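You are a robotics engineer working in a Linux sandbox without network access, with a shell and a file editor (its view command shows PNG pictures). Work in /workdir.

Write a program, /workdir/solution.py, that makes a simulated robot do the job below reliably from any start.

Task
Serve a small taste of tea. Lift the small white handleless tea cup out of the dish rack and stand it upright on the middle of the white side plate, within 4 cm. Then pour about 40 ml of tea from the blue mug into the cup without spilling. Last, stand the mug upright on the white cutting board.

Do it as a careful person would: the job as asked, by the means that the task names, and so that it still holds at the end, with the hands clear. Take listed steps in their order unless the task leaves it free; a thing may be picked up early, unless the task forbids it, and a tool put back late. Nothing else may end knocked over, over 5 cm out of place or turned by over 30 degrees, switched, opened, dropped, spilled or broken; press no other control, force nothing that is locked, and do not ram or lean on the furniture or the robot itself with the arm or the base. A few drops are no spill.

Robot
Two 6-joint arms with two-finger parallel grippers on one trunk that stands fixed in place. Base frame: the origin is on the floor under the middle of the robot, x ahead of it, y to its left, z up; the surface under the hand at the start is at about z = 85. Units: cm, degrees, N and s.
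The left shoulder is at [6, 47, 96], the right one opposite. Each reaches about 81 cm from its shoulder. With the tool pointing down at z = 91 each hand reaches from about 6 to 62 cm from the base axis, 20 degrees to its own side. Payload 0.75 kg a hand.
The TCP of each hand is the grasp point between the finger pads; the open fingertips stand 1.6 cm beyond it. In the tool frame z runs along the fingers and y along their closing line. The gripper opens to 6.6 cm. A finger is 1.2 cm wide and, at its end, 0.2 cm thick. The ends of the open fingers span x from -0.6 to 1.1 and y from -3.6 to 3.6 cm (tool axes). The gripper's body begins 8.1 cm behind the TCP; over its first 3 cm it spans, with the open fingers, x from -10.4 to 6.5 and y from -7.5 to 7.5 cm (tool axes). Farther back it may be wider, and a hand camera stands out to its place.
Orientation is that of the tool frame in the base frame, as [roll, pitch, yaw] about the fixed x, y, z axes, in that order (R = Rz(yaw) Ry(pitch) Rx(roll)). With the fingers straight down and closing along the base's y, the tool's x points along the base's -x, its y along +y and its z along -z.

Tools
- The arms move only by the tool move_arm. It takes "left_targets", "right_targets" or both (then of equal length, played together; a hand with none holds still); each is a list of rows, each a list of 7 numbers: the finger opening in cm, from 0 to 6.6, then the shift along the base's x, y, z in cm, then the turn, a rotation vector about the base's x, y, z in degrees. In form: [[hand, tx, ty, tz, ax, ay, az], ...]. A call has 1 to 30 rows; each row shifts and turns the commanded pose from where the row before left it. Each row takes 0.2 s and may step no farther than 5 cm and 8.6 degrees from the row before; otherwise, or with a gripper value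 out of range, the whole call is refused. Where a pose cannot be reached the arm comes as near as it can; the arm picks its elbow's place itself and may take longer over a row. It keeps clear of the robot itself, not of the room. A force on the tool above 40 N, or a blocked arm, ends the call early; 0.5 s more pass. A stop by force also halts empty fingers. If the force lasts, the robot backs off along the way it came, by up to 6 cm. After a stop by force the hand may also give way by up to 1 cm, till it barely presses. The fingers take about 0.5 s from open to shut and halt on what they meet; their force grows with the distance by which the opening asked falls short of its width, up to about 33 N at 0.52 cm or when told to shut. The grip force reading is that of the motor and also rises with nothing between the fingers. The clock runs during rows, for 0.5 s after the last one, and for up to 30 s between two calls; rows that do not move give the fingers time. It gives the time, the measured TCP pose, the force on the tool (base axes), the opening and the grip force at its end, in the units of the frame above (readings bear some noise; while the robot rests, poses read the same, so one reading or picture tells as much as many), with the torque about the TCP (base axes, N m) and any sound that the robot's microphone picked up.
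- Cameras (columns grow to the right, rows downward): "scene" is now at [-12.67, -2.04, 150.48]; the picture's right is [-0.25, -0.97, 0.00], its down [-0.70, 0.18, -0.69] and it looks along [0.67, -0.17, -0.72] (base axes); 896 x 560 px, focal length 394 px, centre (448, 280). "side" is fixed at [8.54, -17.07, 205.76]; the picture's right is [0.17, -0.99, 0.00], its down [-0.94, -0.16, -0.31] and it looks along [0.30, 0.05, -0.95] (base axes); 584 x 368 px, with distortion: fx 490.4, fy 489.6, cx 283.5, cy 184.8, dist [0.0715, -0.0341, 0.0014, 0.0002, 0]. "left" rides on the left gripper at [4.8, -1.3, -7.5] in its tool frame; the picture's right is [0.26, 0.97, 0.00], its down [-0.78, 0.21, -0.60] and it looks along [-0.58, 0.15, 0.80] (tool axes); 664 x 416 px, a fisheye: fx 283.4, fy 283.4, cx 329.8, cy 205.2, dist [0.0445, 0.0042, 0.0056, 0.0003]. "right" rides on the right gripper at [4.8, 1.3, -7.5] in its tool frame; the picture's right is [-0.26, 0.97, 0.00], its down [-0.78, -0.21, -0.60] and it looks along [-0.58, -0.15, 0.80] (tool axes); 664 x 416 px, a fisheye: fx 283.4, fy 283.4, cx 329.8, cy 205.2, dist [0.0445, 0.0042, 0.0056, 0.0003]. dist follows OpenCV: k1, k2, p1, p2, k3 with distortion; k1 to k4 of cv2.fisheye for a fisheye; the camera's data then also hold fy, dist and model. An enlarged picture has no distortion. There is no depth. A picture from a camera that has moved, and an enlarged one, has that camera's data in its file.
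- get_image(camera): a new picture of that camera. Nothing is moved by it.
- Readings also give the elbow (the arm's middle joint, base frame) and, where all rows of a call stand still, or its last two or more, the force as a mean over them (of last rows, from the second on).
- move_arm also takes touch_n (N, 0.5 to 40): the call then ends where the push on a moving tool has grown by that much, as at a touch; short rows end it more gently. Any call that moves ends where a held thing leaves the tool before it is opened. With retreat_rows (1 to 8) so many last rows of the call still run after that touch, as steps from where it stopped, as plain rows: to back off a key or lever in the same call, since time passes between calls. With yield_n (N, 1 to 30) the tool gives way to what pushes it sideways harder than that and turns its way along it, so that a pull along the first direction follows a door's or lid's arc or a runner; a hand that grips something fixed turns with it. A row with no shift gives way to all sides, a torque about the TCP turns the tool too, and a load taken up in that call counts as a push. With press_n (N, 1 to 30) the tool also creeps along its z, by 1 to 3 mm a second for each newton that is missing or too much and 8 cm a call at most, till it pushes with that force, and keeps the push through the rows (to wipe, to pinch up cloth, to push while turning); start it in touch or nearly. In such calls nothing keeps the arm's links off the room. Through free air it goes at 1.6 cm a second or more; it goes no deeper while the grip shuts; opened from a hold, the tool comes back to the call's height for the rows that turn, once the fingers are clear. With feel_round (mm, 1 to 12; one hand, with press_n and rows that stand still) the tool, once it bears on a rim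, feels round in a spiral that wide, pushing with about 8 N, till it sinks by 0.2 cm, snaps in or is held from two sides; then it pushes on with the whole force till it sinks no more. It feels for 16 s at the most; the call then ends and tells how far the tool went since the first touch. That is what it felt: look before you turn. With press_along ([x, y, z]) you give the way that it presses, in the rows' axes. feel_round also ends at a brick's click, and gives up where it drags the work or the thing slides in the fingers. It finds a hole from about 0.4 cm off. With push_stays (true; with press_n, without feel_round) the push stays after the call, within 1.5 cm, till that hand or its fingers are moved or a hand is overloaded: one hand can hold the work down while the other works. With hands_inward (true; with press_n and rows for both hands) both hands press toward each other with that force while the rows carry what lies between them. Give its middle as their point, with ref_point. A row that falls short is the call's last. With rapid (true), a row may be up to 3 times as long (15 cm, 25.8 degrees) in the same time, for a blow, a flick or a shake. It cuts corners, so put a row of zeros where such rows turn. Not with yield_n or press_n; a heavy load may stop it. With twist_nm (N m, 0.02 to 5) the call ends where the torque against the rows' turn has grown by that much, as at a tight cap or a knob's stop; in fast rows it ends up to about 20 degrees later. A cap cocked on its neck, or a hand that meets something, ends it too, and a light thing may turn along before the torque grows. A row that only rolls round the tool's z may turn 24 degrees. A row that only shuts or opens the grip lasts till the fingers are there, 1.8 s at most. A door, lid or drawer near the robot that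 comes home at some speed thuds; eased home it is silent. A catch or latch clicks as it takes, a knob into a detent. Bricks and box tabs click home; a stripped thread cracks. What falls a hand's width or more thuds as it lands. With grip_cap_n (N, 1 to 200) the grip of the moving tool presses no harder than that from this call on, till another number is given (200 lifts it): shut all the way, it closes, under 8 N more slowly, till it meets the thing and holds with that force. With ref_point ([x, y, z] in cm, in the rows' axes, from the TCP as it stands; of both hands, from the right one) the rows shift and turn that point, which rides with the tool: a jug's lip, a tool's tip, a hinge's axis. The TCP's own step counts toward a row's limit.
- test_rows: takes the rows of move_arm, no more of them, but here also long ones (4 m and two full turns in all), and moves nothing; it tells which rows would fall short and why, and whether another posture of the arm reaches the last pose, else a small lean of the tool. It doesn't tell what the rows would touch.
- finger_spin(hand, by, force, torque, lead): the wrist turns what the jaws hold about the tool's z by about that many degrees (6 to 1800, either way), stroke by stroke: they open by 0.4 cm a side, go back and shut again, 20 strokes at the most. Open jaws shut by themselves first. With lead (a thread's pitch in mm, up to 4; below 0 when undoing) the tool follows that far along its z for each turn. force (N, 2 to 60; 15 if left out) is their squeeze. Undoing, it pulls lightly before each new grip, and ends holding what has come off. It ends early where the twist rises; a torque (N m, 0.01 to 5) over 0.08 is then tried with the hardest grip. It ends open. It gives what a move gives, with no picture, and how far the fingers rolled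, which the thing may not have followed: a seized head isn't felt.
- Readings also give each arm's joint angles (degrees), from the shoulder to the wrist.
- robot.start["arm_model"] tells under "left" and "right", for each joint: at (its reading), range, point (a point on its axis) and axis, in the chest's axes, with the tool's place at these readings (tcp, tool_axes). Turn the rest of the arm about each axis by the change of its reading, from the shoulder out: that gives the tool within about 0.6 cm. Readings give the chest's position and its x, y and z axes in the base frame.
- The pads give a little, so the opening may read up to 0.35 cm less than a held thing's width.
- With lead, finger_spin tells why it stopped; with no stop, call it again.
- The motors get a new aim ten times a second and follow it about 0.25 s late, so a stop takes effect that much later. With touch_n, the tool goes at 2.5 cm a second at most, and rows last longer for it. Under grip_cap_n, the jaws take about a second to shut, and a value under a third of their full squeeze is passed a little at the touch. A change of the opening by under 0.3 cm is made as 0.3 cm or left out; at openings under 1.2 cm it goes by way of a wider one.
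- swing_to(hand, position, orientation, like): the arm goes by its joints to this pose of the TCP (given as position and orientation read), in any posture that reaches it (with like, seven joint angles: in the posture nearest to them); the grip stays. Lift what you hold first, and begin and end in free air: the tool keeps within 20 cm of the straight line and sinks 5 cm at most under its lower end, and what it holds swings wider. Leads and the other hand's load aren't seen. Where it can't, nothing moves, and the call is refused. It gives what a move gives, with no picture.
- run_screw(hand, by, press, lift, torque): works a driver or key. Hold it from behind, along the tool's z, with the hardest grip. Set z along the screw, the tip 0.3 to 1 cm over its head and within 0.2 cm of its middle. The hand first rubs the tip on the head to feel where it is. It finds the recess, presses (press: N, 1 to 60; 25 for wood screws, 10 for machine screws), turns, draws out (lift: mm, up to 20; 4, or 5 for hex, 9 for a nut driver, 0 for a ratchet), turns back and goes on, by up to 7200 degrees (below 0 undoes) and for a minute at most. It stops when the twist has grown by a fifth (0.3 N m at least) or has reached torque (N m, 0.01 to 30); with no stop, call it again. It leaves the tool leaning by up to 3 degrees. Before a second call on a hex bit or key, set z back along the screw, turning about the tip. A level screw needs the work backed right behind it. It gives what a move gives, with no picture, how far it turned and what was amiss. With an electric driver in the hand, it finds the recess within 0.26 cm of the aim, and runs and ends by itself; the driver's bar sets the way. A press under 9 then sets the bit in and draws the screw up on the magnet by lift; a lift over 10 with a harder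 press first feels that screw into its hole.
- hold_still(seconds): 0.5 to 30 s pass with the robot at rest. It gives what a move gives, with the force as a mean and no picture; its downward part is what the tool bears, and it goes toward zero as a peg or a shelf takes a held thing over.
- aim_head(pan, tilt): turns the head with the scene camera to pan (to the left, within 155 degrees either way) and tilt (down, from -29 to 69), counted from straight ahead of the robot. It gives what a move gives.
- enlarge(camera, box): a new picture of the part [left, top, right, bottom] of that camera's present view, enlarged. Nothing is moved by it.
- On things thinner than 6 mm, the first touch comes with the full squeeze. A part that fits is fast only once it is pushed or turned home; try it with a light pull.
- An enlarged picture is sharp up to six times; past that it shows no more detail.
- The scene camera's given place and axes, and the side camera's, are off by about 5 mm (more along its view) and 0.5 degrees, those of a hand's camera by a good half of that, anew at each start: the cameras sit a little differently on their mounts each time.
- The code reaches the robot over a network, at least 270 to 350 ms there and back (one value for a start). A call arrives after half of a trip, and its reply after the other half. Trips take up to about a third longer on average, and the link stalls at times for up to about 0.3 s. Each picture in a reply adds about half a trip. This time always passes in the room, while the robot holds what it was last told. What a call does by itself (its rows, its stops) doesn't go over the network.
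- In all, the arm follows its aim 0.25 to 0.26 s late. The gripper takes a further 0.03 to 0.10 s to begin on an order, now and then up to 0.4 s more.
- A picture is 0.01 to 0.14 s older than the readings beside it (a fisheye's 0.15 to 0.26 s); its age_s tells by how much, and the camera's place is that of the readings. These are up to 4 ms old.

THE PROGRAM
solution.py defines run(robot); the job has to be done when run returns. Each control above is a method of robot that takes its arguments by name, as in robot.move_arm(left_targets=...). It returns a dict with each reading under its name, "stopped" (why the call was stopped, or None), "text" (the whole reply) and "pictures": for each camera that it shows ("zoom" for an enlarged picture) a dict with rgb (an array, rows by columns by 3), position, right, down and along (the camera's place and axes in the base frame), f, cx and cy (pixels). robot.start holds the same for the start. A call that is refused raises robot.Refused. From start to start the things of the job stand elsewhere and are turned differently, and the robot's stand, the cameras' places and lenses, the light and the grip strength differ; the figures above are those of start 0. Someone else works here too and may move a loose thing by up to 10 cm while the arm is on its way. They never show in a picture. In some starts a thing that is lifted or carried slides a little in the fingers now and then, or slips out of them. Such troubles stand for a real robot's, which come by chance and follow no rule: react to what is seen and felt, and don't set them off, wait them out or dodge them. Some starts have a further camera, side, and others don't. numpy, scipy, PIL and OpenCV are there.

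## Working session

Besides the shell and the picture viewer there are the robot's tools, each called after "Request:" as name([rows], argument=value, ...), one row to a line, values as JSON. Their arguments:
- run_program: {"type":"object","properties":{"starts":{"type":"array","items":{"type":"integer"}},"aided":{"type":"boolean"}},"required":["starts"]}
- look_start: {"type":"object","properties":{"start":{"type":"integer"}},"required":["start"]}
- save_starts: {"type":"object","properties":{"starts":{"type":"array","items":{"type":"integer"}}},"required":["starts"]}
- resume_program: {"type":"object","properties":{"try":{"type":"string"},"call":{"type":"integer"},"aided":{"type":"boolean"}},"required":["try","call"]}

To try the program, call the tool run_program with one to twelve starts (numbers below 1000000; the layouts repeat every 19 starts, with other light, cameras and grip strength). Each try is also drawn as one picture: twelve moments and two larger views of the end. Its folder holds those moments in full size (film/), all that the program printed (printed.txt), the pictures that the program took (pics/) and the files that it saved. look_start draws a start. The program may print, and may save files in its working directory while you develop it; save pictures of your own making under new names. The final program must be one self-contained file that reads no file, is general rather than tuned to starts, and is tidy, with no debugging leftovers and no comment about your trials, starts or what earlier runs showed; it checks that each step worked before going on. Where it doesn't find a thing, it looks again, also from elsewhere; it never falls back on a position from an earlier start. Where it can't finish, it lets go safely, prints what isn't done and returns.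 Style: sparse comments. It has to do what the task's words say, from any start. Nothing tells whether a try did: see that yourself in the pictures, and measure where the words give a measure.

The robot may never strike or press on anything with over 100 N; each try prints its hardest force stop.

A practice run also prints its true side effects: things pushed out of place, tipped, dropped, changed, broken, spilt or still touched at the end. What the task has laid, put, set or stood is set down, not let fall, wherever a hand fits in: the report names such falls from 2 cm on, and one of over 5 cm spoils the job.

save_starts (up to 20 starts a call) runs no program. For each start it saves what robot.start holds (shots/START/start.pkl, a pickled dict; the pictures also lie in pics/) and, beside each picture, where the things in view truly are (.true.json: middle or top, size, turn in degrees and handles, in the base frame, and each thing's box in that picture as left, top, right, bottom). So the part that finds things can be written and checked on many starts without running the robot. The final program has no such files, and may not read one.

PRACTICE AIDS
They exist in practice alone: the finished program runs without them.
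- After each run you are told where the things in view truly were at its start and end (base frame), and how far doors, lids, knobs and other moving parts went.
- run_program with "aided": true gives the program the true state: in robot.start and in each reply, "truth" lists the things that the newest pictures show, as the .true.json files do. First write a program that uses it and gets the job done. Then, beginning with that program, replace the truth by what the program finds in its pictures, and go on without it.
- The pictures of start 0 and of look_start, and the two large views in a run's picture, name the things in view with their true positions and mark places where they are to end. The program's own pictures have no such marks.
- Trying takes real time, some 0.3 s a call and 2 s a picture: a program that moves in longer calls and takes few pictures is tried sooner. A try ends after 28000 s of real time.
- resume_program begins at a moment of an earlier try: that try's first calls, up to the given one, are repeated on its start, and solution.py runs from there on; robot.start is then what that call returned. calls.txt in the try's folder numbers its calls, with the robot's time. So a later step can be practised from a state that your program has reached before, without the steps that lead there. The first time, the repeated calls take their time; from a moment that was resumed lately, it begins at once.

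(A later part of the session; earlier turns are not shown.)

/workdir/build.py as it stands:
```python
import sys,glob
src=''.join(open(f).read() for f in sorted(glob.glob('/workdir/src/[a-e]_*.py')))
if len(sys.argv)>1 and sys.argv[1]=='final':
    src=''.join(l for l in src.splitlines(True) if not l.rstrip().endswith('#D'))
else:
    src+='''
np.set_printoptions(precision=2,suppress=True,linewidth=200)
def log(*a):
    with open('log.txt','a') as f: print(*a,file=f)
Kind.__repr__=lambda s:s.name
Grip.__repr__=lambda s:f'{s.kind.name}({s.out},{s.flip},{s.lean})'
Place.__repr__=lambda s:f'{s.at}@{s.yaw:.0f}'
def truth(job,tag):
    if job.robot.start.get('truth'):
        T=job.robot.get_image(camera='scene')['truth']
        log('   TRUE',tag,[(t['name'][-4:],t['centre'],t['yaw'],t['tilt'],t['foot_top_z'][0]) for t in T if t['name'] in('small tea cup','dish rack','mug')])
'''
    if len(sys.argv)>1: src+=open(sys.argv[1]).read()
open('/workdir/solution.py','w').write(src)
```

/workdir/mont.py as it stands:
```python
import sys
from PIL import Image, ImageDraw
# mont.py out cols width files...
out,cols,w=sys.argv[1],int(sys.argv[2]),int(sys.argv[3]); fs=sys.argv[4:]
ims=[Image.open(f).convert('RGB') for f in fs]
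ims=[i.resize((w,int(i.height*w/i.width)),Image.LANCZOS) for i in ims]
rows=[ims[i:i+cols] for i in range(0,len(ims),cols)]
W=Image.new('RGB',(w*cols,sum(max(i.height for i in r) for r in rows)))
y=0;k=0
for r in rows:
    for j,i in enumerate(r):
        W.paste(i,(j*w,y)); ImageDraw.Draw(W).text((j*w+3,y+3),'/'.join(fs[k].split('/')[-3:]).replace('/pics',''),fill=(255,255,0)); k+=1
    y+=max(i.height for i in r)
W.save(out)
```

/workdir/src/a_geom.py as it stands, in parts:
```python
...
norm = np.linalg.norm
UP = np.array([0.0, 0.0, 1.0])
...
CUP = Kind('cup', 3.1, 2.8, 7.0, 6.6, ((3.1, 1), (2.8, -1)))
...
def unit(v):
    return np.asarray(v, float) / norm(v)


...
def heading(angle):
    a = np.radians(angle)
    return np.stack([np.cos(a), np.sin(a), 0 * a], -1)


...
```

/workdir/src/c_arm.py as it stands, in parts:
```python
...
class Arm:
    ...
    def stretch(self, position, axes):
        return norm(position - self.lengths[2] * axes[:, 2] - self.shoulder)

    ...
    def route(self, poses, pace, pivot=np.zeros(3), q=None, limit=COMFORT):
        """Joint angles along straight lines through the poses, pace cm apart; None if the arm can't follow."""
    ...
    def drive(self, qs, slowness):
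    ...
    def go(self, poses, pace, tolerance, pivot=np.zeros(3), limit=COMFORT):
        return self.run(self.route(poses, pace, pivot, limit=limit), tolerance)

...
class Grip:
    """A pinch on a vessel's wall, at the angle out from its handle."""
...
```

View /workdir/runs/022_start15/film.png

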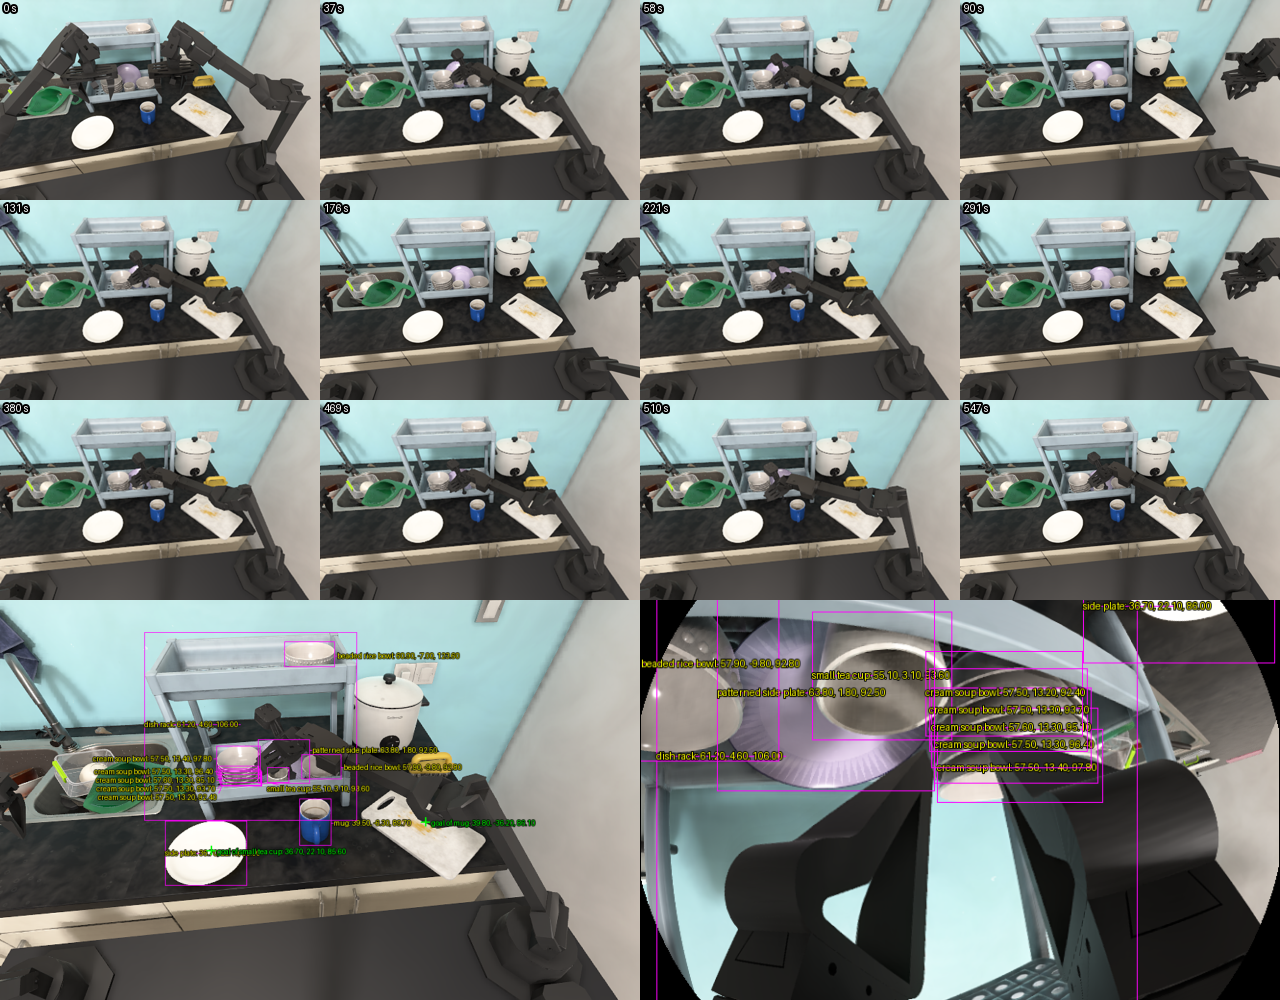

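```bash
cd /workdir && python3 mont.py pics/m.png 2 1500 runs/022_start15/pics/011_right.png runs/022_start15/pics/008_zoom.png runs/022_start15/film/01_37s.png runs/022_start15/film/02_58s.png; python3 -c "
from PIL import Image
print(Image.open('runs/022_start15/film/01_37s.png').size)"; grep -h DOSE runs/02[02]*/log.txt runs/02[02]*/printed.txt; ls runs
```

```text
(640, 400)
DOSE tea 73.1 wanted 31.2 peak 79.3 tilt 60.7 poured 24.4 total 24.4 lag 1.4
DOSE tea 48.7 wanted 15.6 peak 82.1 tilt 60.5 poured 17.0 total 41.4 lag 1.1
DOSE tea 68.5 wanted 31.2 peak 80.2 tilt 60.3 poured 26.6 total 26.6 lag 1.0
DOSE tea 41.9 wanted 13.4 peak 82.5 tilt 60.2 poured 12.6 total 39.2 lag 1.2
DOSE tea 68.5 wanted 31.2 peak 80.2 tilt 61.9 poured 17.0 total 17.0 lag 3.0
DOSE tea 51.5 wanted 23.0 peak 84.8 tilt 61.6 poured 26.6 total 43.6 lag 2.1
DOSE tea 67.3 wanted 31.2 peak 80.4 tilt 60.7 poured 31.0 total 31.0 lag 0.0
DOSE tea 36.3 wanted 9.0 peak 81.6 tilt 61.0 poured 9.6 total 40.6 lag -0.1
DOSE tea 60.4 wanted 31.2 peak 81.8 tilt 62.3 poured 39.9 total 39.9 lag -2.0
002_start0
003_start0
004_start0
005_start0
006_start0
006_start1
006_start2
007_start0
008_start0
009_start0
010_start0
011_start0
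012_start0
012_start1
012_start10
012_start11
012_start2
012_start3
012_start4
012_start5
012_start6
012_start7
012_start8
012_start9
013_start0
014_start0
015_start0
016_start0
017_start0
018_start0
019_start0
019_start1
019_start14
019_start18
020_start0
020_start4
021_start0
022_start0
022_start12
022_start15
022_start2
022_start8
022_start9
```

View /workdir/pics/m.png

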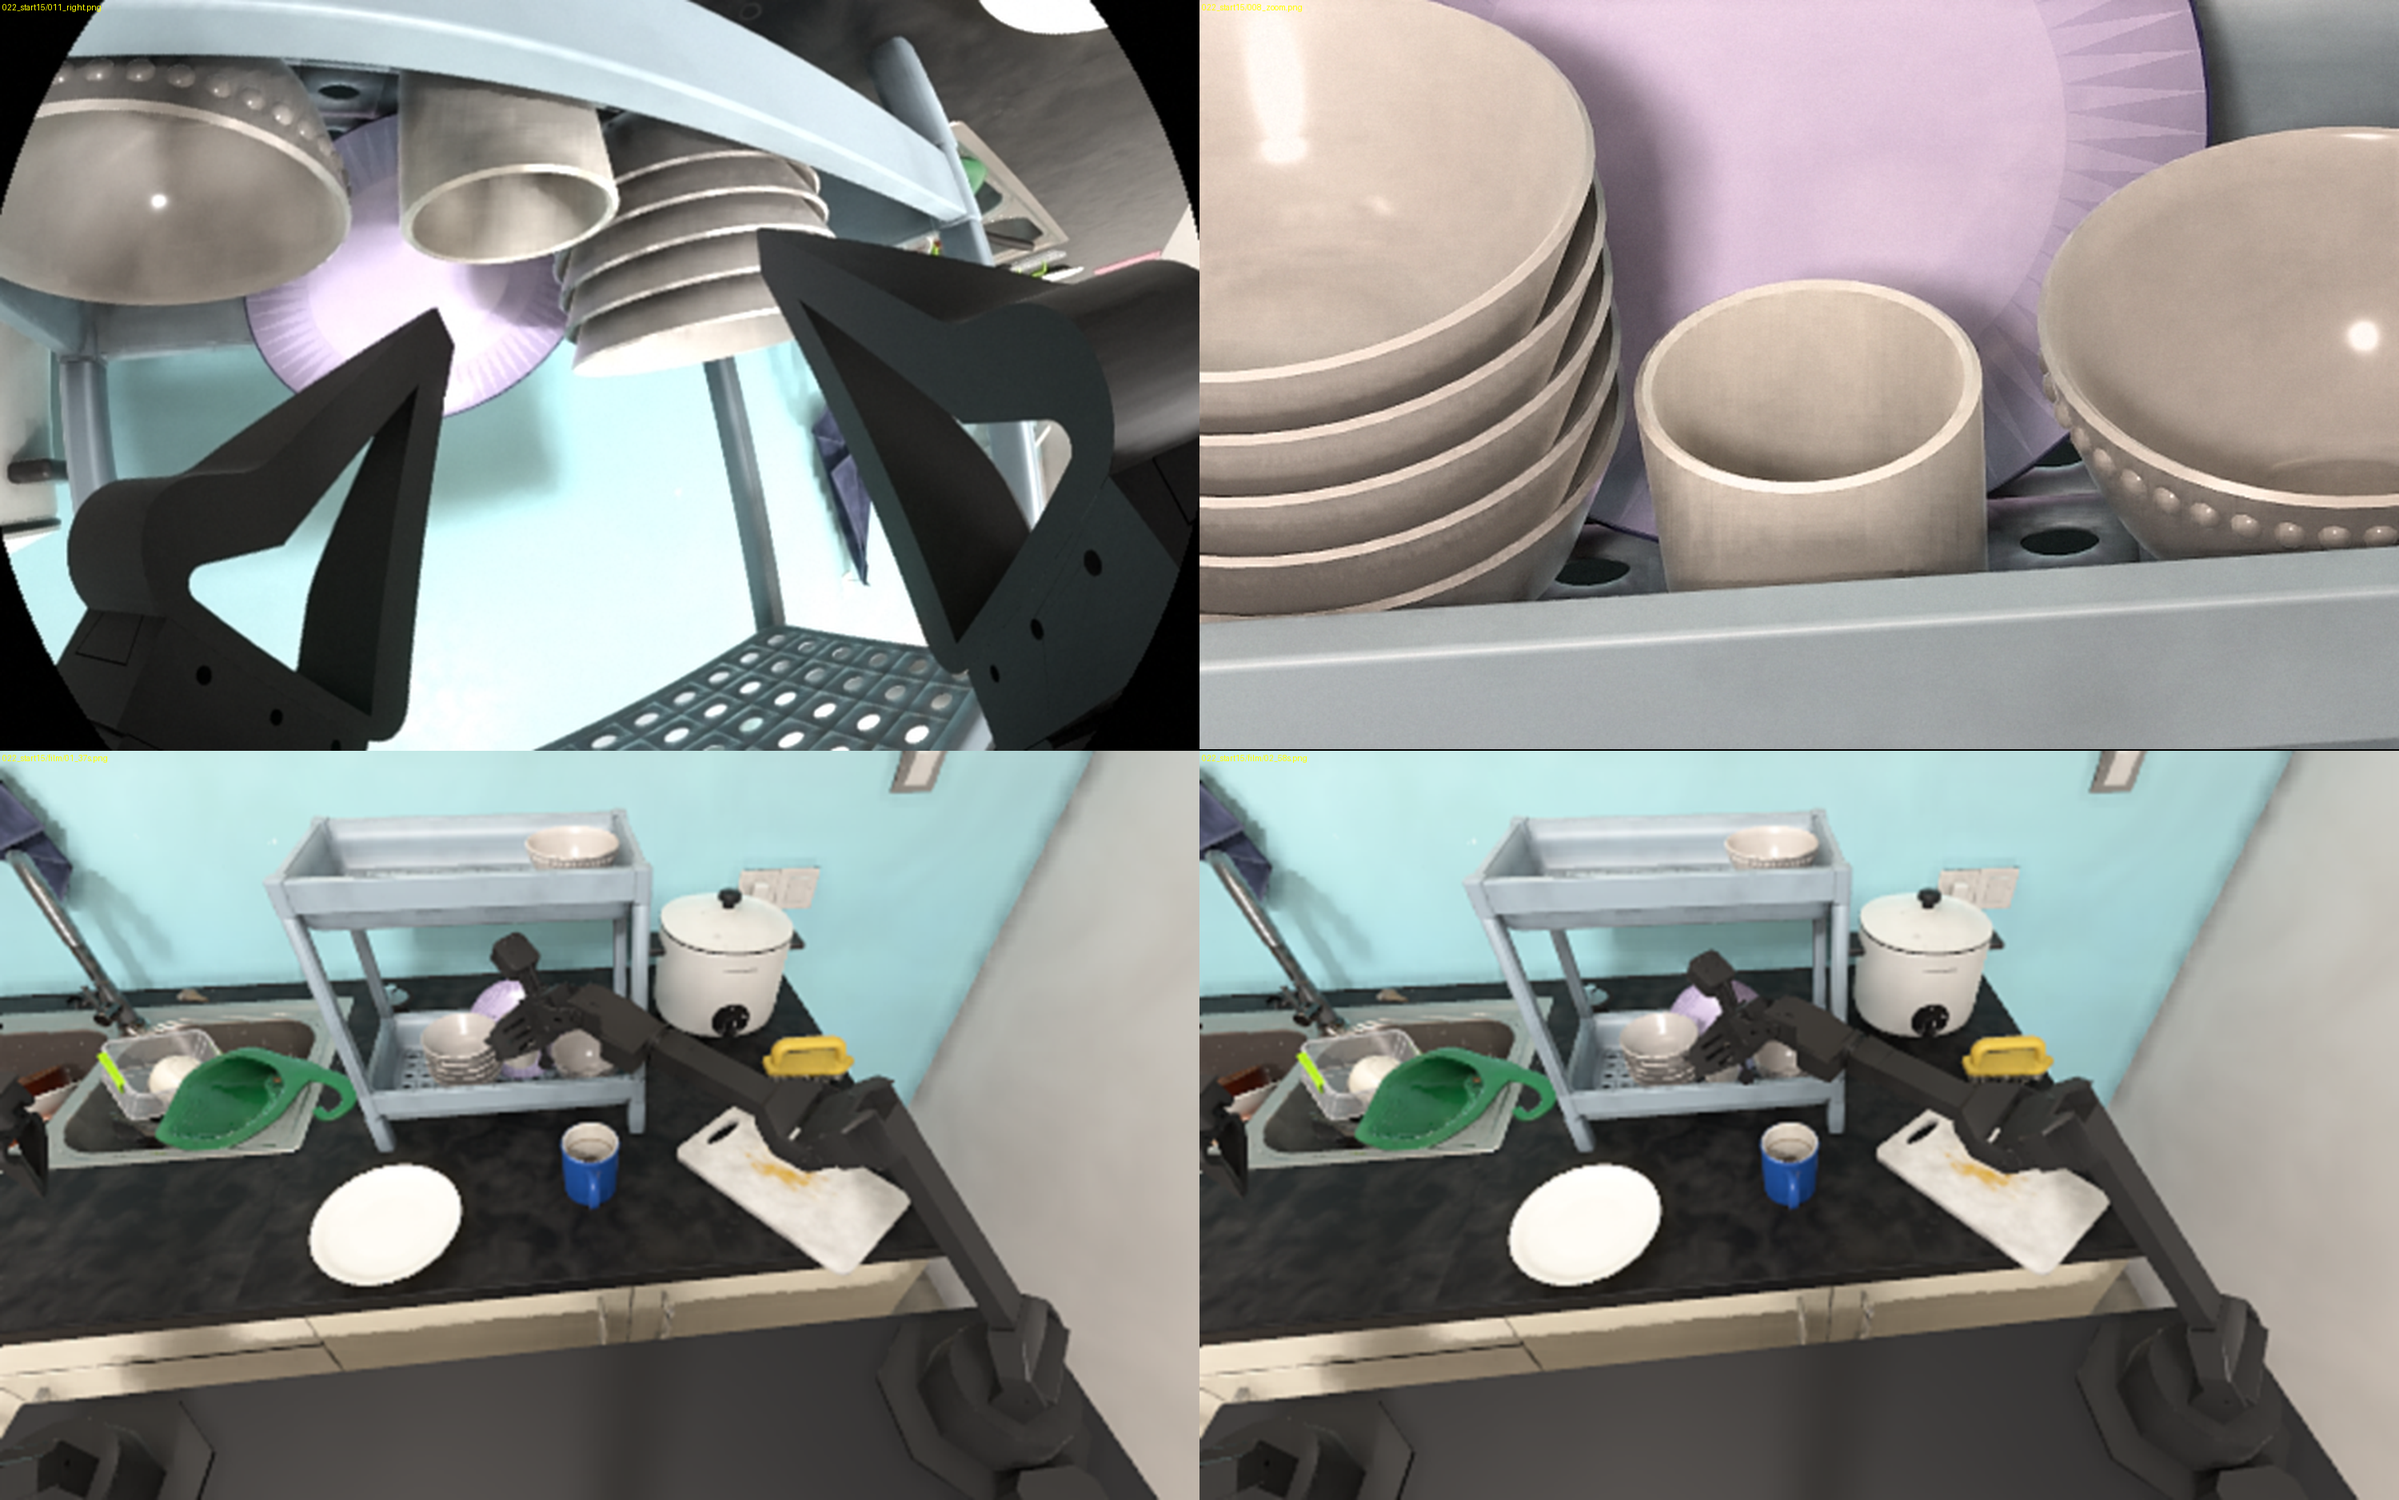

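```bash
cd /workdir && cat > x2.py <<'E'

def run(robot):
    arm = Arm(robot, 'right')
    axes = Grip(CUP, 132, 1, 50).axes
    d = unit(np.array([0.62,0.70,0.36]))
    def pose(s): return arm.shoulder + d*s + arm.lengths[2]*axes[:,2], axes
    d = unit(heading(62)*0.95+UP*0.31)
    log(pose(59)[0], arm.lengths)
    try:
        arm.go([pose(54)], 3, 2)
        arm.go([pose(59)], 1, 2, limit=60)
    except Setback as e: log(e)
    out=[]
    for s in (58.5,58,57.5,57,56.5,56,55,54,52):
        qs=arm.route([pose(s)],1,limit=60)
        try: arm.drive(qs,1); st=''
        except Setback: st='STOP'
        out.append(f"{arm.stretch(arm.position,arm.axes):.1f}:{norm(arm.reading['right_wrist_force']):.0f}{st}")
    print(' '.join(out))
    log(' '.join(out))
E
python3 build.py x2.py
```

```text
(no output)
```

Request:
run_program(starts=[15,0,1,2,3,4,5,6,7,8,9,10], aided=true)

```text
start 15: the program ran to its end; ended at 20 s after 11 calls; force stops 0; side effects: none; picture: runs/023_start15/film.png
truly, at the start (base frame, cm): small tea cup middle [58.0, 2.2, 93.2], turned -90.0 degrees; side plate top [36.7, 22.1, 85.6], turned 9.0 degrees; mug middle [39.5, -6.3, 89.7], turned 179.0 degrees; board top [39.8, -36.2, 86.1], turned 37.0 degrees; side plate middle [36.7, 22.1, 86.0], turned 9.0 degrees; dish rack middle [63.0, 5.8, 106.0], turned -90.0 degrees; beaded rice bowl middle [62.1, -6.3, 123.6], turned -60.0 degrees; cream soup bowl middle [60.2, 11.5, 97.8], turned -90.0 degrees; cream soup bowl middle [60.2, 11.4, 96.4], turned -90.0 degrees; cream soup bowl middle [60.2, 11.5, 95.1], turned -90.0 degrees; cream soup bowl middle [60.3, 11.5, 93.7], turned -90.0 degrees; plastic board middle [39.8, -36.2, 85.5], turned 37.0 degrees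; cream soup bowl middle [60.3, 11.5, 92.4], turned -90.0 degrees; beaded rice bowl middle [60.3, -7.8, 92.8], turned -90.0 degrees
truly, at the end (base frame, cm): small tea cup middle [58.0, 2.2, 93.2], turned -90.0 degrees; side plate top [36.7, 22.1, 85.6], turned 9.0 degrees; mug middle [39.5, -6.3, 89.7], turned 179.0 degrees; board top [39.8, -36.2, 86.1], turned 37.0 degrees; side plate middle [36.7, 22.1, 86.0], turned 9.0 degrees; cream soup bowl middle [60.2, 11.5, 97.8], turned -90.0 degrees; cream soup bowl middle [60.2, 11.4, 96.4], turned -90.0 degrees; cream soup bowl middle [60.2, 11.5, 95.1], turned -90.0 degrees; cream soup bowl middle [60.3, 11.5, 93.7], turned -90.0 degrees; cream soup bowl middle [60.3, 11.5, 92.4], turned -90.0 degrees; dish rack middle [63.0, 5.8, 106.0], turned -90.0 degrees; beaded rice bowl middle [60.3, -7.8, 92.8], turned -90.0 degrees; patterned side plate middle [69.1, 3.0, 94.6], turned -99.0 degrees; beaded rice bowl middle [62.1, -6.3, 123.6], turned -60.0 degrees
58.6:31 58.0:37 57.5:37 57.0:12 56.6:34 56.0:32 55.0:31 54.1:30 52.0:26

start 0: the program ran to its end; ended at 20 s after 11 calls; force stops 0; side effects: none; picture: runs/023_start0/film.png
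truly, at the start (base frame, cm): small tea cup middle [58.0, -7.8, 93.2], turned -90.0 degrees; side plate top [35.0, 9.1, 85.6], turned 176.0 degrees; mug middle [32.2, -12.5, 89.7], turned 132.0 degrees; board top [38.1, -39.7, 86.1], turned -94.0 degrees; beaded rice bowl middle [62.1, -16.3, 123.6], turned -60.0 degrees; plastic board middle [38.1, -39.7, 85.5], turned -94.0 degrees; dish rack middle [63.0, -4.3, 106.0], turned -90.0 degrees; beaded rice bowl middle [60.3, -17.8, 92.8], turned -90.0 degrees
truly, at the end (base frame, cm): small tea cup middle [58.0, -7.8, 93.2], turned -90.0 degrees; side plate top [35.0, 9.1, 85.6], turned 176.0 degrees; mug middle [32.2, -12.5, 89.7], turned 132.0 degrees; board top [38.1, -39.7, 86.1], turned -94.0 degrees; side plate middle [35.0, 9.1, 86.0], turned 176.0 degrees; cream soup bowl middle [60.2, 1.5, 97.8], turned -90.0 degrees; cream soup bowl middle [60.2, 1.4, 96.4], turned -90.0 degrees; cream soup bowl middle [60.2, 1.5, 95.1], turned -90.0 degrees; cream soup bowl middle [60.3, 1.5, 93.7], turned -90.0 degrees; cream soup bowl middle [60.3, 1.5, 92.4], turned -90.0 degrees; dish rack middle [63.0, -4.3, 106.0], turned -90.0 degrees; beaded rice bowl middle [60.3, -17.8, 92.8], turned -90.0 degrees; patterned side plate middle [69.1, -7.0, 94.6], turned -99.0 degrees; beaded rice bowl middle [62.1, -16.3, 123.6], turned -60.0 degrees
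58.4:35 58.0:34 57.5:33 57.0:31 56.7:30 55.8:28 55.0:27 54.1:26 52.0:24

start 1: the program ran to its end; ended at 20 s after 11 calls; force stops 1, the hardest at 40 N; side effects: none; picture: runs/023_start1/film.png
truly, at the start (base frame, cm): small tea cup middle [58.0, -2.8, 93.2], turned -90.0 degrees; side plate top [37.9, 15.4, 85.6], turned 179.0 degrees; mug middle [38.6, -3.5, 89.7], turned 166.0 degrees; board top [37.0, -31.0, 86.1], turned -90.0 degrees; beaded rice bowl middle [62.1, -11.3, 123.6], turned -60.0 degrees; plastic board middle [37.0, -31.0, 85.5], turned -90.0 degrees; beaded rice bowl middle [60.3, -12.8, 92.8], turned -90.0 degrees; dish rack middle [63.0, 0.7, 106.0], turned -90.0 degrees
truly, at the end (base frame, cm): small tea cup middle [58.0, -2.8, 93.2], turned -90.0 degrees; side plate top [37.9, 15.4, 85.6], turned 179.0 degrees; mug middle [38.6, -3.5, 89.7], turned 166.0 degrees; board top [37.0, -31.0, 86.1], turned -90.0 degrees; side plate middle [37.9, 15.4, 86.0], turned 179.0 degrees; cream soup bowl middle [60.2, 6.5, 97.8], turned -90.0 degrees; cream soup bowl middle [60.2, 6.4, 96.4], turned -90.0 degrees; cream soup bowl middle [60.2, 6.5, 95.1], turned -90.0 degrees; cream soup bowl middle [60.3, 6.5, 93.7], turned -90.0 degrees; cream soup bowl middle [60.3, 6.5, 92.4], turned -90.0 degrees; dish rack middle [63.0, 0.7, 106.0], turned -90.0 degrees; beaded rice bowl middle [60.3, -12.8, 92.8], turned -90.0 degrees; patterned side plate middle [69.1, -2.0, 94.6], turned -99.0 degrees; beaded rice bowl middle [62.1, -11.3, 123.6], turned -60.0 degrees; plastic board middle [37.0, -31.0, 85.5], turned -90.0 degrees
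58.8:34STOP 58.0:37 57.6:37 56.9:36 56.4:34 56.0:34 55.1:32 53.9:29 52.1:26

start 2: the program ran to its end; ended at 20 s after 11 calls; force stops 0; side effects: none; picture: runs/023_start2/film.png
truly, at the start (base frame, cm): small tea cup middle [58.0, -7.8, 93.2], turned -90.0 degrees; side plate top [37.8, 11.8, 85.6], turned 86.0 degrees; mug middle [40.0, -22.4, 89.7], turned 88.0 degrees; board top [40.5, -45.6, 86.1], turned 4.0 degrees; beaded rice bowl middle [62.1, -16.3, 123.6], turned -60.0 degrees; dish rack middle [63.0, -4.2, 106.0], turned -90.0 degrees; beaded rice bowl middle [60.3, -17.8, 92.8], turned -90.0 degrees; cream soup bowl middle [60.2, 1.5, 97.8], turned -90.0 degrees; plastic board middle [40.5, -45.6, 85.5], turned 4.0 degrees; cream soup bowl middle [60.2, 1.4, 96.4], turned -90.0 degrees; cream soup bowl middle [60.2, 1.5, 95.1], turned -90.0 degrees; cream soup bowl middle [60.3, 1.5, 93.7], turned -90.0 degrees
truly, at the end (base frame, cm): small tea cup middle [58.0, -7.8, 93.2], turned -90.0 degrees; side plate top [37.8, 11.8, 85.6], turned 86.0 degrees; mug middle [40.0, -22.4, 89.7], turned 88.0 degrees; board top [40.5, -45.6, 86.1], turned 4.0 degrees; side plate middle [37.8, 11.8, 86.0], turned 86.0 degrees; cream soup bowl middle [60.2, 1.5, 97.8], turned -90.0 degrees; cream soup bowl middle [60.2, 1.4, 96.4], turned -90.0 degrees; cream soup bowl middle [60.2, 1.5, 95.1], turned -90.0 degrees; cream soup bowl middle [60.3, 1.5, 93.7], turned -90.0 degrees; cream soup bowl middle [60.3, 1.5, 92.4], turned -90.0 degrees; dish rack middle [63.0, -4.2, 106.0], turned -90.0 degrees; patterned side plate middle [69.1, -7.0, 94.6], turned -99.0 degrees; beaded rice bowl middle [60.3, -17.8, 92.8], turned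 -90.0 degrees; beaded rice bowl middle [62.1, -16.3, 123.6], turned -60.0 degrees
58.5:36 58.1:36 57.5:35 56.8:32 56.5:32 56.1:32 54.9:28 54.0:26 52.0:23

start 3: the program ran to its end; ended at 20 s after 11 calls; force stops 0; side effects: none; picture: runs/023_start3/film.png
truly, at the start (base frame, cm): small tea cup middle [58.0, -7.8, 93.2], turned -90.0 degrees; side plate top [36.0, 11.3, 85.6], turned 24.0 degrees; mug middle [44.3, -10.0, 89.7], turned 76.0 degrees; board top [41.6, -43.6, 86.1], turned -82.0 degrees; beaded rice bowl middle [62.1, -16.3, 123.6], turned -60.0 degrees; dish rack middle [63.0, -4.3, 106.0], turned -90.0 degrees; beaded rice bowl middle [60.3, -17.8, 92.8], turned -90.0 degrees; cream soup bowl middle [60.2, 1.5, 97.8], turned -90.0 degrees; cream soup bowl middle [60.2, 1.4, 96.4], turned -90.0 degrees; plastic board middle [41.6, -43.6, 85.5], turned -82.0 degrees; cream soup bowl middle [60.2, 1.5, 95.1], turned -90.0 degrees; cream soup bowl middle [60.3, 1.5, 93.7], turned -90.0 degrees; side plate middle [36.0, 11.3, 86.0], turned 24.0 degrees; cream soup bowl middle [60.3, 1.5, 92.4], turned -90.0 degrees
truly, at the end (base frame, cm): small tea cup middle [58.0, -7.8, 93.2], turned -90.0 degrees; side plate top [36.0, 11.3, 85.6], turned 24.0 degrees; mug middle [44.3, -10.0, 89.7], turned 76.0 degrees; board top [41.6, -43.6, 86.1], turned -82.0 degrees; side plate middle [36.0, 11.3, 86.0], turned 24.0 degrees; cream soup bowl middle [60.2, 1.5, 97.8], turned -90.0 degrees; cream soup bowl middle [60.2, 1.4, 96.4], turned -90.0 degrees; cream soup bowl middle [60.2, 1.5, 95.1], turned -90.0 degrees; cream soup bowl middle [60.3, 1.5, 93.7], turned -90.0 degrees; cream soup bowl middle [60.3, 1.5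, 92.4], turned -90.0 degrees; dish rack middle [63.0, -4.3, 106.0], turned -90.0 degrees; patterned side plate middle [69.1, -7.0, 94.6], turned -99.0 degrees; beaded rice bowl middle [60.3, -17.8, 92.8], turned -90.0 degrees; beaded rice bowl middle [62.1, -16.3, 123.6], turned -60.0 degrees
58.5:36 58.0:35 57.5:34 57.0:34 56.5:32 56.0:31 55.0:29 54.0:27 52.0:25

start 4: the program ran to its end; ended at 21 s after 11 calls; force stops 0; side effects: none; picture: runs/023_start4/film.png
truly, at the start (base frame, cm): small tea cup middle [58.0, -2.8, 93.2], turned -90.0 degrees; side plate top [35.9, 23.6, 85.6], turned 72.0 degrees; mug middle [33.6, -1.6, 89.7], turned -42.0 degrees; board top [40.5, -36.7, 86.1], turned -3.0 degrees; beaded rice bowl middle [62.1, -11.3, 123.6], turned -60.0 degrees; plastic board middle [40.5, -36.7, 85.5], turned -3.0 degrees; dish rack middle [63.0, 0.8, 106.0], turned -90.0 degrees; beaded rice bowl middle [60.3, -12.8, 92.8], turned -90.0 degrees; side plate middle [35.9, 23.6, 86.0], turned 72.0 degrees; cream soup bowl middle [60.2, 6.5, 97.8], turned -90.0 degrees; cream soup bowl middle [60.2, 6.4, 96.4], turned -90.0 degrees
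truly, at the end (base frame, cm): small tea cup middle [58.0, -2.8, 93.2], turned -90.0 degrees; side plate top [35.9, 23.6, 85.6], turned 72.0 degrees; mug middle [33.6, -1.6, 89.7], turned -42.0 degrees; board top [40.5, -36.7, 86.1], turned -3.0 degrees; cream soup bowl middle [60.2, 6.5, 97.8], turned -90.0 degrees; cream soup bowl middle [60.2, 6.4, 96.4], turned -90.0 degrees; cream soup bowl middle [60.2, 6.5, 95.1], turned -90.0 degrees; cream soup bowl middle [60.3, 6.5, 93.7], turned -90.0 degrees; side plate middle [35.9, 23.6, 86.0], turned 72.0 degrees; cream soup bowl middle [60.3, 6.5, 92.4], turned -90.0 degrees; dish rack middle [63.0, 0.8, 106.0], turned -90.0 degrees; beaded rice bowl middle [60.3, -12.8, 92.8], turned -90.0 degrees; patterned side plate middle [69.1, -2.0, 94.6], turned -99.0 degrees; beaded rice bowl middle [62.1, -11.3, 123.6], turned -60.0 degrees
58.6:39 57.9:24 57.5:35 57.0:35 56.5:33 56.0:30 55.0:30 53.9:28 52.0:26

start 5: the program ran to its end; ended at 20 s after 11 calls; force stops 0; side effects: none; picture: runs/023_start5/film.png
truly, at the start (base frame, cm): small tea cup middle [58.0, -2.8, 93.2], turned -90.0 degrees; side plate top [34.7, 20.8, 85.6], turned 79.0 degrees; mug middle [36.2, -3.8, 89.7], turned -47.0 degrees; board top [38.0, -40.1, 86.1], turned -108.0 degrees; beaded rice bowl middle [62.1, -11.3, 123.6], turned -60.0 degrees; plastic board middle [38.0, -40.1, 85.5], turned -108.0 degrees; beaded rice bowl middle [60.3, -12.8, 92.8], turned -90.0 degrees; dish rack middle [63.0, 0.8, 106.0], turned -90.0 degrees; side plate middle [34.7, 20.8, 86.0], turned 79.0 degrees
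truly, at the end (base frame, cm): small tea cup middle [58.0, -2.8, 93.2], turned -90.0 degrees; side plate top [34.7, 20.8, 85.6], turned 79.0 degrees; mug middle [36.2, -3.8, 89.7], turned -47.0 degrees; board top [38.0, -40.1, 86.1], turned -108.0 degrees; cream soup bowl middle [60.2, 6.5, 97.8], turned -90.0 degrees; cream soup bowl middle [60.2, 6.4, 96.4], turned -90.0 degrees; side plate middle [34.7, 20.8, 86.0], turned 79.0 degrees; cream soup bowl middle [60.2, 6.5, 95.1], turned -90.0 degrees; cream soup bowl middle [60.3, 6.5, 93.7], turned -90.0 degrees; cream soup bowl middle [60.3, 6.5, 92.4], turned -90.0 degrees; dish rack middle [63.0, 0.8, 106.0], turned -90.0 degrees; beaded rice bowl middle [60.3, -12.8, 92.8], turned -90.0 degrees; patterned side plate middle [69.1, -2.0, 94.6], turned -99.0 degrees; beaded rice bowl middle [62.1, -11.3, 123.6], turned -60.0 degrees
58.7:38 58.0:37 57.5:35 56.9:23 56.5:32 56.0:31 55.0:29 53.9:27 52.0:21

start 6: the program ran to its end; ended at 20 s after 11 calls; force stops 0; side effects: none; picture: runs/023_start6/film.png
truly, at the start (base frame, cm): small tea cup middle [58.0, -2.8, 93.2], turned -90.0 degrees; side plate top [35.9, 15.2, 85.6], turned 16.0 degrees; mug middle [41.8, -7.1, 89.7], turned -91.0 degrees; board top [41.0, -42.2, 86.1], turned 105.0 degrees; beaded rice bowl middle [62.1, -11.3, 123.6], turned -60.0 degrees; dish rack middle [63.0, 0.7, 106.0], turned -90.0 degrees; beaded rice bowl middle [60.3, -12.8, 92.8], turned -90.0 degrees; side plate middle [35.9, 15.2, 86.0], turned 16.0 degrees
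truly, at the end (base frame, cm): small tea cup middle [58.0, -2.8, 93.2], turned -90.0 degrees; side plate top [35.9, 15.2, 85.6], turned 16.0 degrees; mug middle [41.8, -7.1, 89.7], turned -91.0 degrees; board top [41.0, -42.2, 86.1], turned 105.0 degrees; side plate middle [35.9, 15.2, 86.0], turned 16.0 degrees; cream soup bowl middle [60.2, 6.5, 97.8], turned -90.0 degrees; cream soup bowl middle [60.2, 6.4, 96.4], turned -90.0 degrees; cream soup bowl middle [60.2, 6.5, 95.1], turned -90.0 degrees; cream soup bowl middle [60.3, 6.5, 93.7], turned -90.0 degrees; cream soup bowl middle [60.3, 6.5, 92.4], turned -90.0 degrees; dish rack middle [63.0, 0.7, 106.0], turned -90.0 degrees; beaded rice bowl middle [60.3, -12.8, 92.8], turned -90.0 degrees; patterned side plate middle [69.1, -2.0, 94.6], turned -99.0 degrees; beaded rice bowl middle [62.1, -11.3, 123.6], turned -60.0 degrees
58.5:38 58.0:37 57.5:35 56.9:32 56.4:32 56.1:31 54.8:29 54.0:29 52.0:24

start 7: the program ran to its end; ended at 20 s after 11 calls; force stops 0; side effects: none; picture: runs/023_start7/film.png
truly, at the start (base frame, cm): small tea cup middle [58.0, -2.8, 93.2], turned -90.0 degrees; side plate top [37.8, 17.5, 85.6], turned -84.0 degrees; mug middle [42.9, -14.4, 89.7], turned 36.0 degrees; board top [40.8, -34.4, 86.1], turned -174.0 degrees; beaded rice bowl middle [62.1, -11.3, 123.6], turned -60.0 degrees; dish rack middle [63.0, 0.8, 106.0], turned -90.0 degrees; plastic board middle [40.8, -34.4, 85.5], turned -174.0 degrees; beaded rice bowl middle [60.3, -12.8, 92.8], turned -90.0 degrees; side plate middle [37.8, 17.5, 86.0], turned -84.0 degrees; cream soup bowl middle [60.2, 6.5, 97.8], turned -90.0 degrees; cream soup bowl middle [60.2, 6.4, 96.4],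 turned -90.0 degrees
truly, at the end (base frame, cm): small tea cup middle [58.0, -2.8, 93.2], turned -90.0 degrees; side plate top [37.8, 17.5, 85.6], turned -84.0 degrees; mug middle [42.9, -14.4, 89.7], turned 36.0 degrees; board top [40.8, -34.4, 86.1], turned -174.0 degrees; side plate middle [37.8, 17.5, 86.0], turned -84.0 degrees; cream soup bowl middle [60.2, 6.5, 97.8], turned -90.0 degrees; cream soup bowl middle [60.2, 6.4, 96.4], turned -90.0 degrees; cream soup bowl middle [60.2, 6.5, 95.1], turned -90.0 degrees; cream soup bowl middle [60.3, 6.5, 93.7], turned -90.0 degrees; cream soup bowl middle [60.3, 6.5, 92.4], turned -90.0 degrees; dish rack middle [63.0, 0.8, 106.0], turned -90.0 degrees; beaded rice bowl middle [60.3, -12.8, 92.8], turned -90.0 degrees; patterned side plate middle [69.1, -2.0, 94.6], turned -99.0 degrees; beaded rice bowl middle [62.1, -11.3, 123.6], turned -60.0 degrees; plastic board middle [40.8, -34.4, 85.5], turned -174.0 degrees
58.3:37 58.1:36 57.5:35 57.1:34 56.4:32 55.9:29 55.2:29 54.0:28 51.9:24

start 8: the program ran to its end; ended at 20 s after 11 calls; force stops 0; side effects: none; picture: runs/023_start8/film.png
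truly, at the start (base frame, cm): small tea cup middle [58.0, -2.8, 93.2], turned -90.0 degrees; side plate top [34.7, 23.2, 85.6], turned 101.0 degrees; mug middle [38.7, -3.8, 89.7], turned -122.0 degrees; board top [47.4, -39.8, 86.1], turned 88.0 degrees; side plate middle [34.7, 23.2, 86.0], turned 101.0 degrees; beaded rice bowl middle [62.1, -11.3, 123.6], turned -60.0 degrees; dish rack middle [63.0, 0.8, 106.0], turned -90.0 degrees; cream soup bowl middle [60.2, 6.5, 97.8], turned -90.0 degrees; cream soup bowl middle [60.2, 6.4, 96.4], turned -90.0 degrees; cream soup bowl middle [60.2, 6.5, 95.1], turned -90.0 degrees; cream soup bowl middle [60.3, 6.5, 93.7], turned -90.0 degrees; cream soup bowl middle [60.3, 6.5, 92.4], turned -90.0 degrees; beaded rice bowl middle [60.3, -12.8, 92.8], turned -90.0 degrees
truly, at the end (base frame, cm): small tea cup middle [58.0, -2.8, 93.2], turned -90.0 degrees; side plate top [34.7, 23.2, 85.6], turned 101.0 degrees; mug middle [38.7, -3.8, 89.7], turned -122.0 degrees; board top [47.4, -39.8, 86.1], turned 88.0 degrees; cream soup bowl middle [60.2, 6.5, 97.8], turned -90.0 degrees; cream soup bowl middle [60.2, 6.4, 96.4], turned -90.0 degrees; cream soup bowl middle [60.2, 6.5, 95.1], turned -90.0 degrees; cream soup bowl middle [60.3, 6.5, 93.7], turned -90.0 degrees; side plate middle [34.7, 23.2, 86.0], turned 101.0 degrees; cream soup bowl middle [60.3, 6.5, 92.4], turned -90.0 degrees; dish rack middle [63.0, 0.8, 106.0], turned -90.0 degrees; beaded rice bowl middle [60.3, -12.8, 92.8], turned -90.0 degrees; patterned side plate middle [69.1, -2.0, 94.6], turned -99.0 degrees; beaded rice bowl middle [62.1, -11.3, 123.6], turned -60.0 degrees
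58.5:38 58.1:36 57.6:35 56.9:33 56.5:33 55.9:31 55.1:30 54.0:27 52.0:26

start 9: the program ran to its end; ended at 21 s after 11 calls; force stops 0; side effects: none; picture: runs/023_start9/film.png
truly, at the start (base frame, cm): small tea cup middle [58.0, -2.8, 93.2], turned -90.0 degrees; side plate top [38.8, 16.0, 85.6], turned 11.0 degrees; mug middle [40.8, -16.1, 89.7], turned -166.0 degrees; board top [39.5, -40.9, 86.1], turned 33.0 degrees; beaded rice bowl middle [62.1, -11.3, 123.6], turned -60.0 degrees; plastic board middle [39.5, -40.9, 85.5], turned 33.0 degrees; beaded rice bowl middle [60.3, -12.8, 92.8], turned -90.0 degrees; dish rack middle [63.0, 0.8, 106.0], turned -90.0 degrees
truly, at the end (base frame, cm): small tea cup middle [58.0, -2.8, 93.2], turned -90.0 degrees; side plate top [38.8, 16.0, 85.6], turned 11.0 degrees; mug middle [40.8, -16.1, 89.7], turned -166.0 degrees; board top [39.5, -40.9, 86.1], turned 33.0 degrees; side plate middle [38.8, 16.0, 86.0], turned 11.0 degrees; cream soup bowl middle [60.2, 6.5, 97.8], turned -90.0 degrees; cream soup bowl middle [60.2, 6.4, 96.4], turned -90.0 degrees; cream soup bowl middle [60.2, 6.5, 95.1], turned -90.0 degrees; cream soup bowl middle [60.3, 6.5, 93.7], turned -90.0 degrees; cream soup bowl middle [60.3, 6.5, 92.4], turned -90.0 degrees; dish rack middle [63.0, 0.8, 106.0], turned -90.0 degrees; beaded rice bowl middle [60.3, -12.8, 92.8], turned -90.0 degrees; patterned side plate middle [69.1, -2.0, 94.6], turned -99.0 degrees; beaded rice bowl middle [62.1, -11.3, 123.6], turned -60.0 degrees
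58.4:35 58.0:36 57.5:34 57.1:33 56.4:30 56.1:24 55.0:27 53.9:26 52.1:24

start 10: the program ran to its end; ended at 20 s after 11 calls; force stops 0; side effects: none; picture: runs/023_start10/film.png
truly, at the start (base frame, cm): small tea cup middle [58.0, -2.8, 93.2], turned -90.0 degrees; side plate top [36.8, 13.7, 85.6], turned -179.0 degrees; mug middle [45.3, -9.8, 89.7], turned 76.0 degrees; board top [41.8, -41.4, 86.1], turned -114.0 degrees; beaded rice bowl middle [62.1, -11.3, 123.6], turned -60.0 degrees; plastic board middle [41.8, -41.4, 85.5], turned -114.0 degrees; beaded rice bowl middle [60.3, -12.8, 92.8], turned -90.0 degrees; dish rack middle [63.0, 0.7, 106.0], turned -90.0 degrees
truly, at the end (base frame, cm): small tea cup middle [58.0, -2.8, 93.2], turned -90.0 degrees; side plate top [36.8, 13.7, 85.6], turned -179.0 degrees; mug middle [45.3, -9.8, 89.7], turned 76.0 degrees; side plate middle [36.8, 13.7, 86.0], turned -179.0 degrees; cream soup bowl middle [60.2, 6.5, 97.8], turned -90.0 degrees; cream soup bowl middle [60.2, 6.4, 96.4], turned -90.0 degrees; cream soup bowl middle [60.2, 6.5, 95.1], turned -90.0 degrees; cream soup bowl middle [60.3, 6.5, 93.7], turned -90.0 degrees; cream soup bowl middle [60.3, 6.5, 92.4], turned -90.0 degrees; dish rack middle [63.0, 0.7, 106.0], turned -90.0 degrees; beaded rice bowl middle [60.3, -12.8, 92.8], turned -90.0 degrees; patterned side plate middle [69.1, -2.0, 94.6], turned -99.0 degrees; beaded rice bowl middle [62.1, -11.3, 123.6], turned -60.0 degrees
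58.4:36 58.1:34 57.4:33 57.0:33 56.5:31 55.9:28 55.0:15 54.2:26 51.8:23
```

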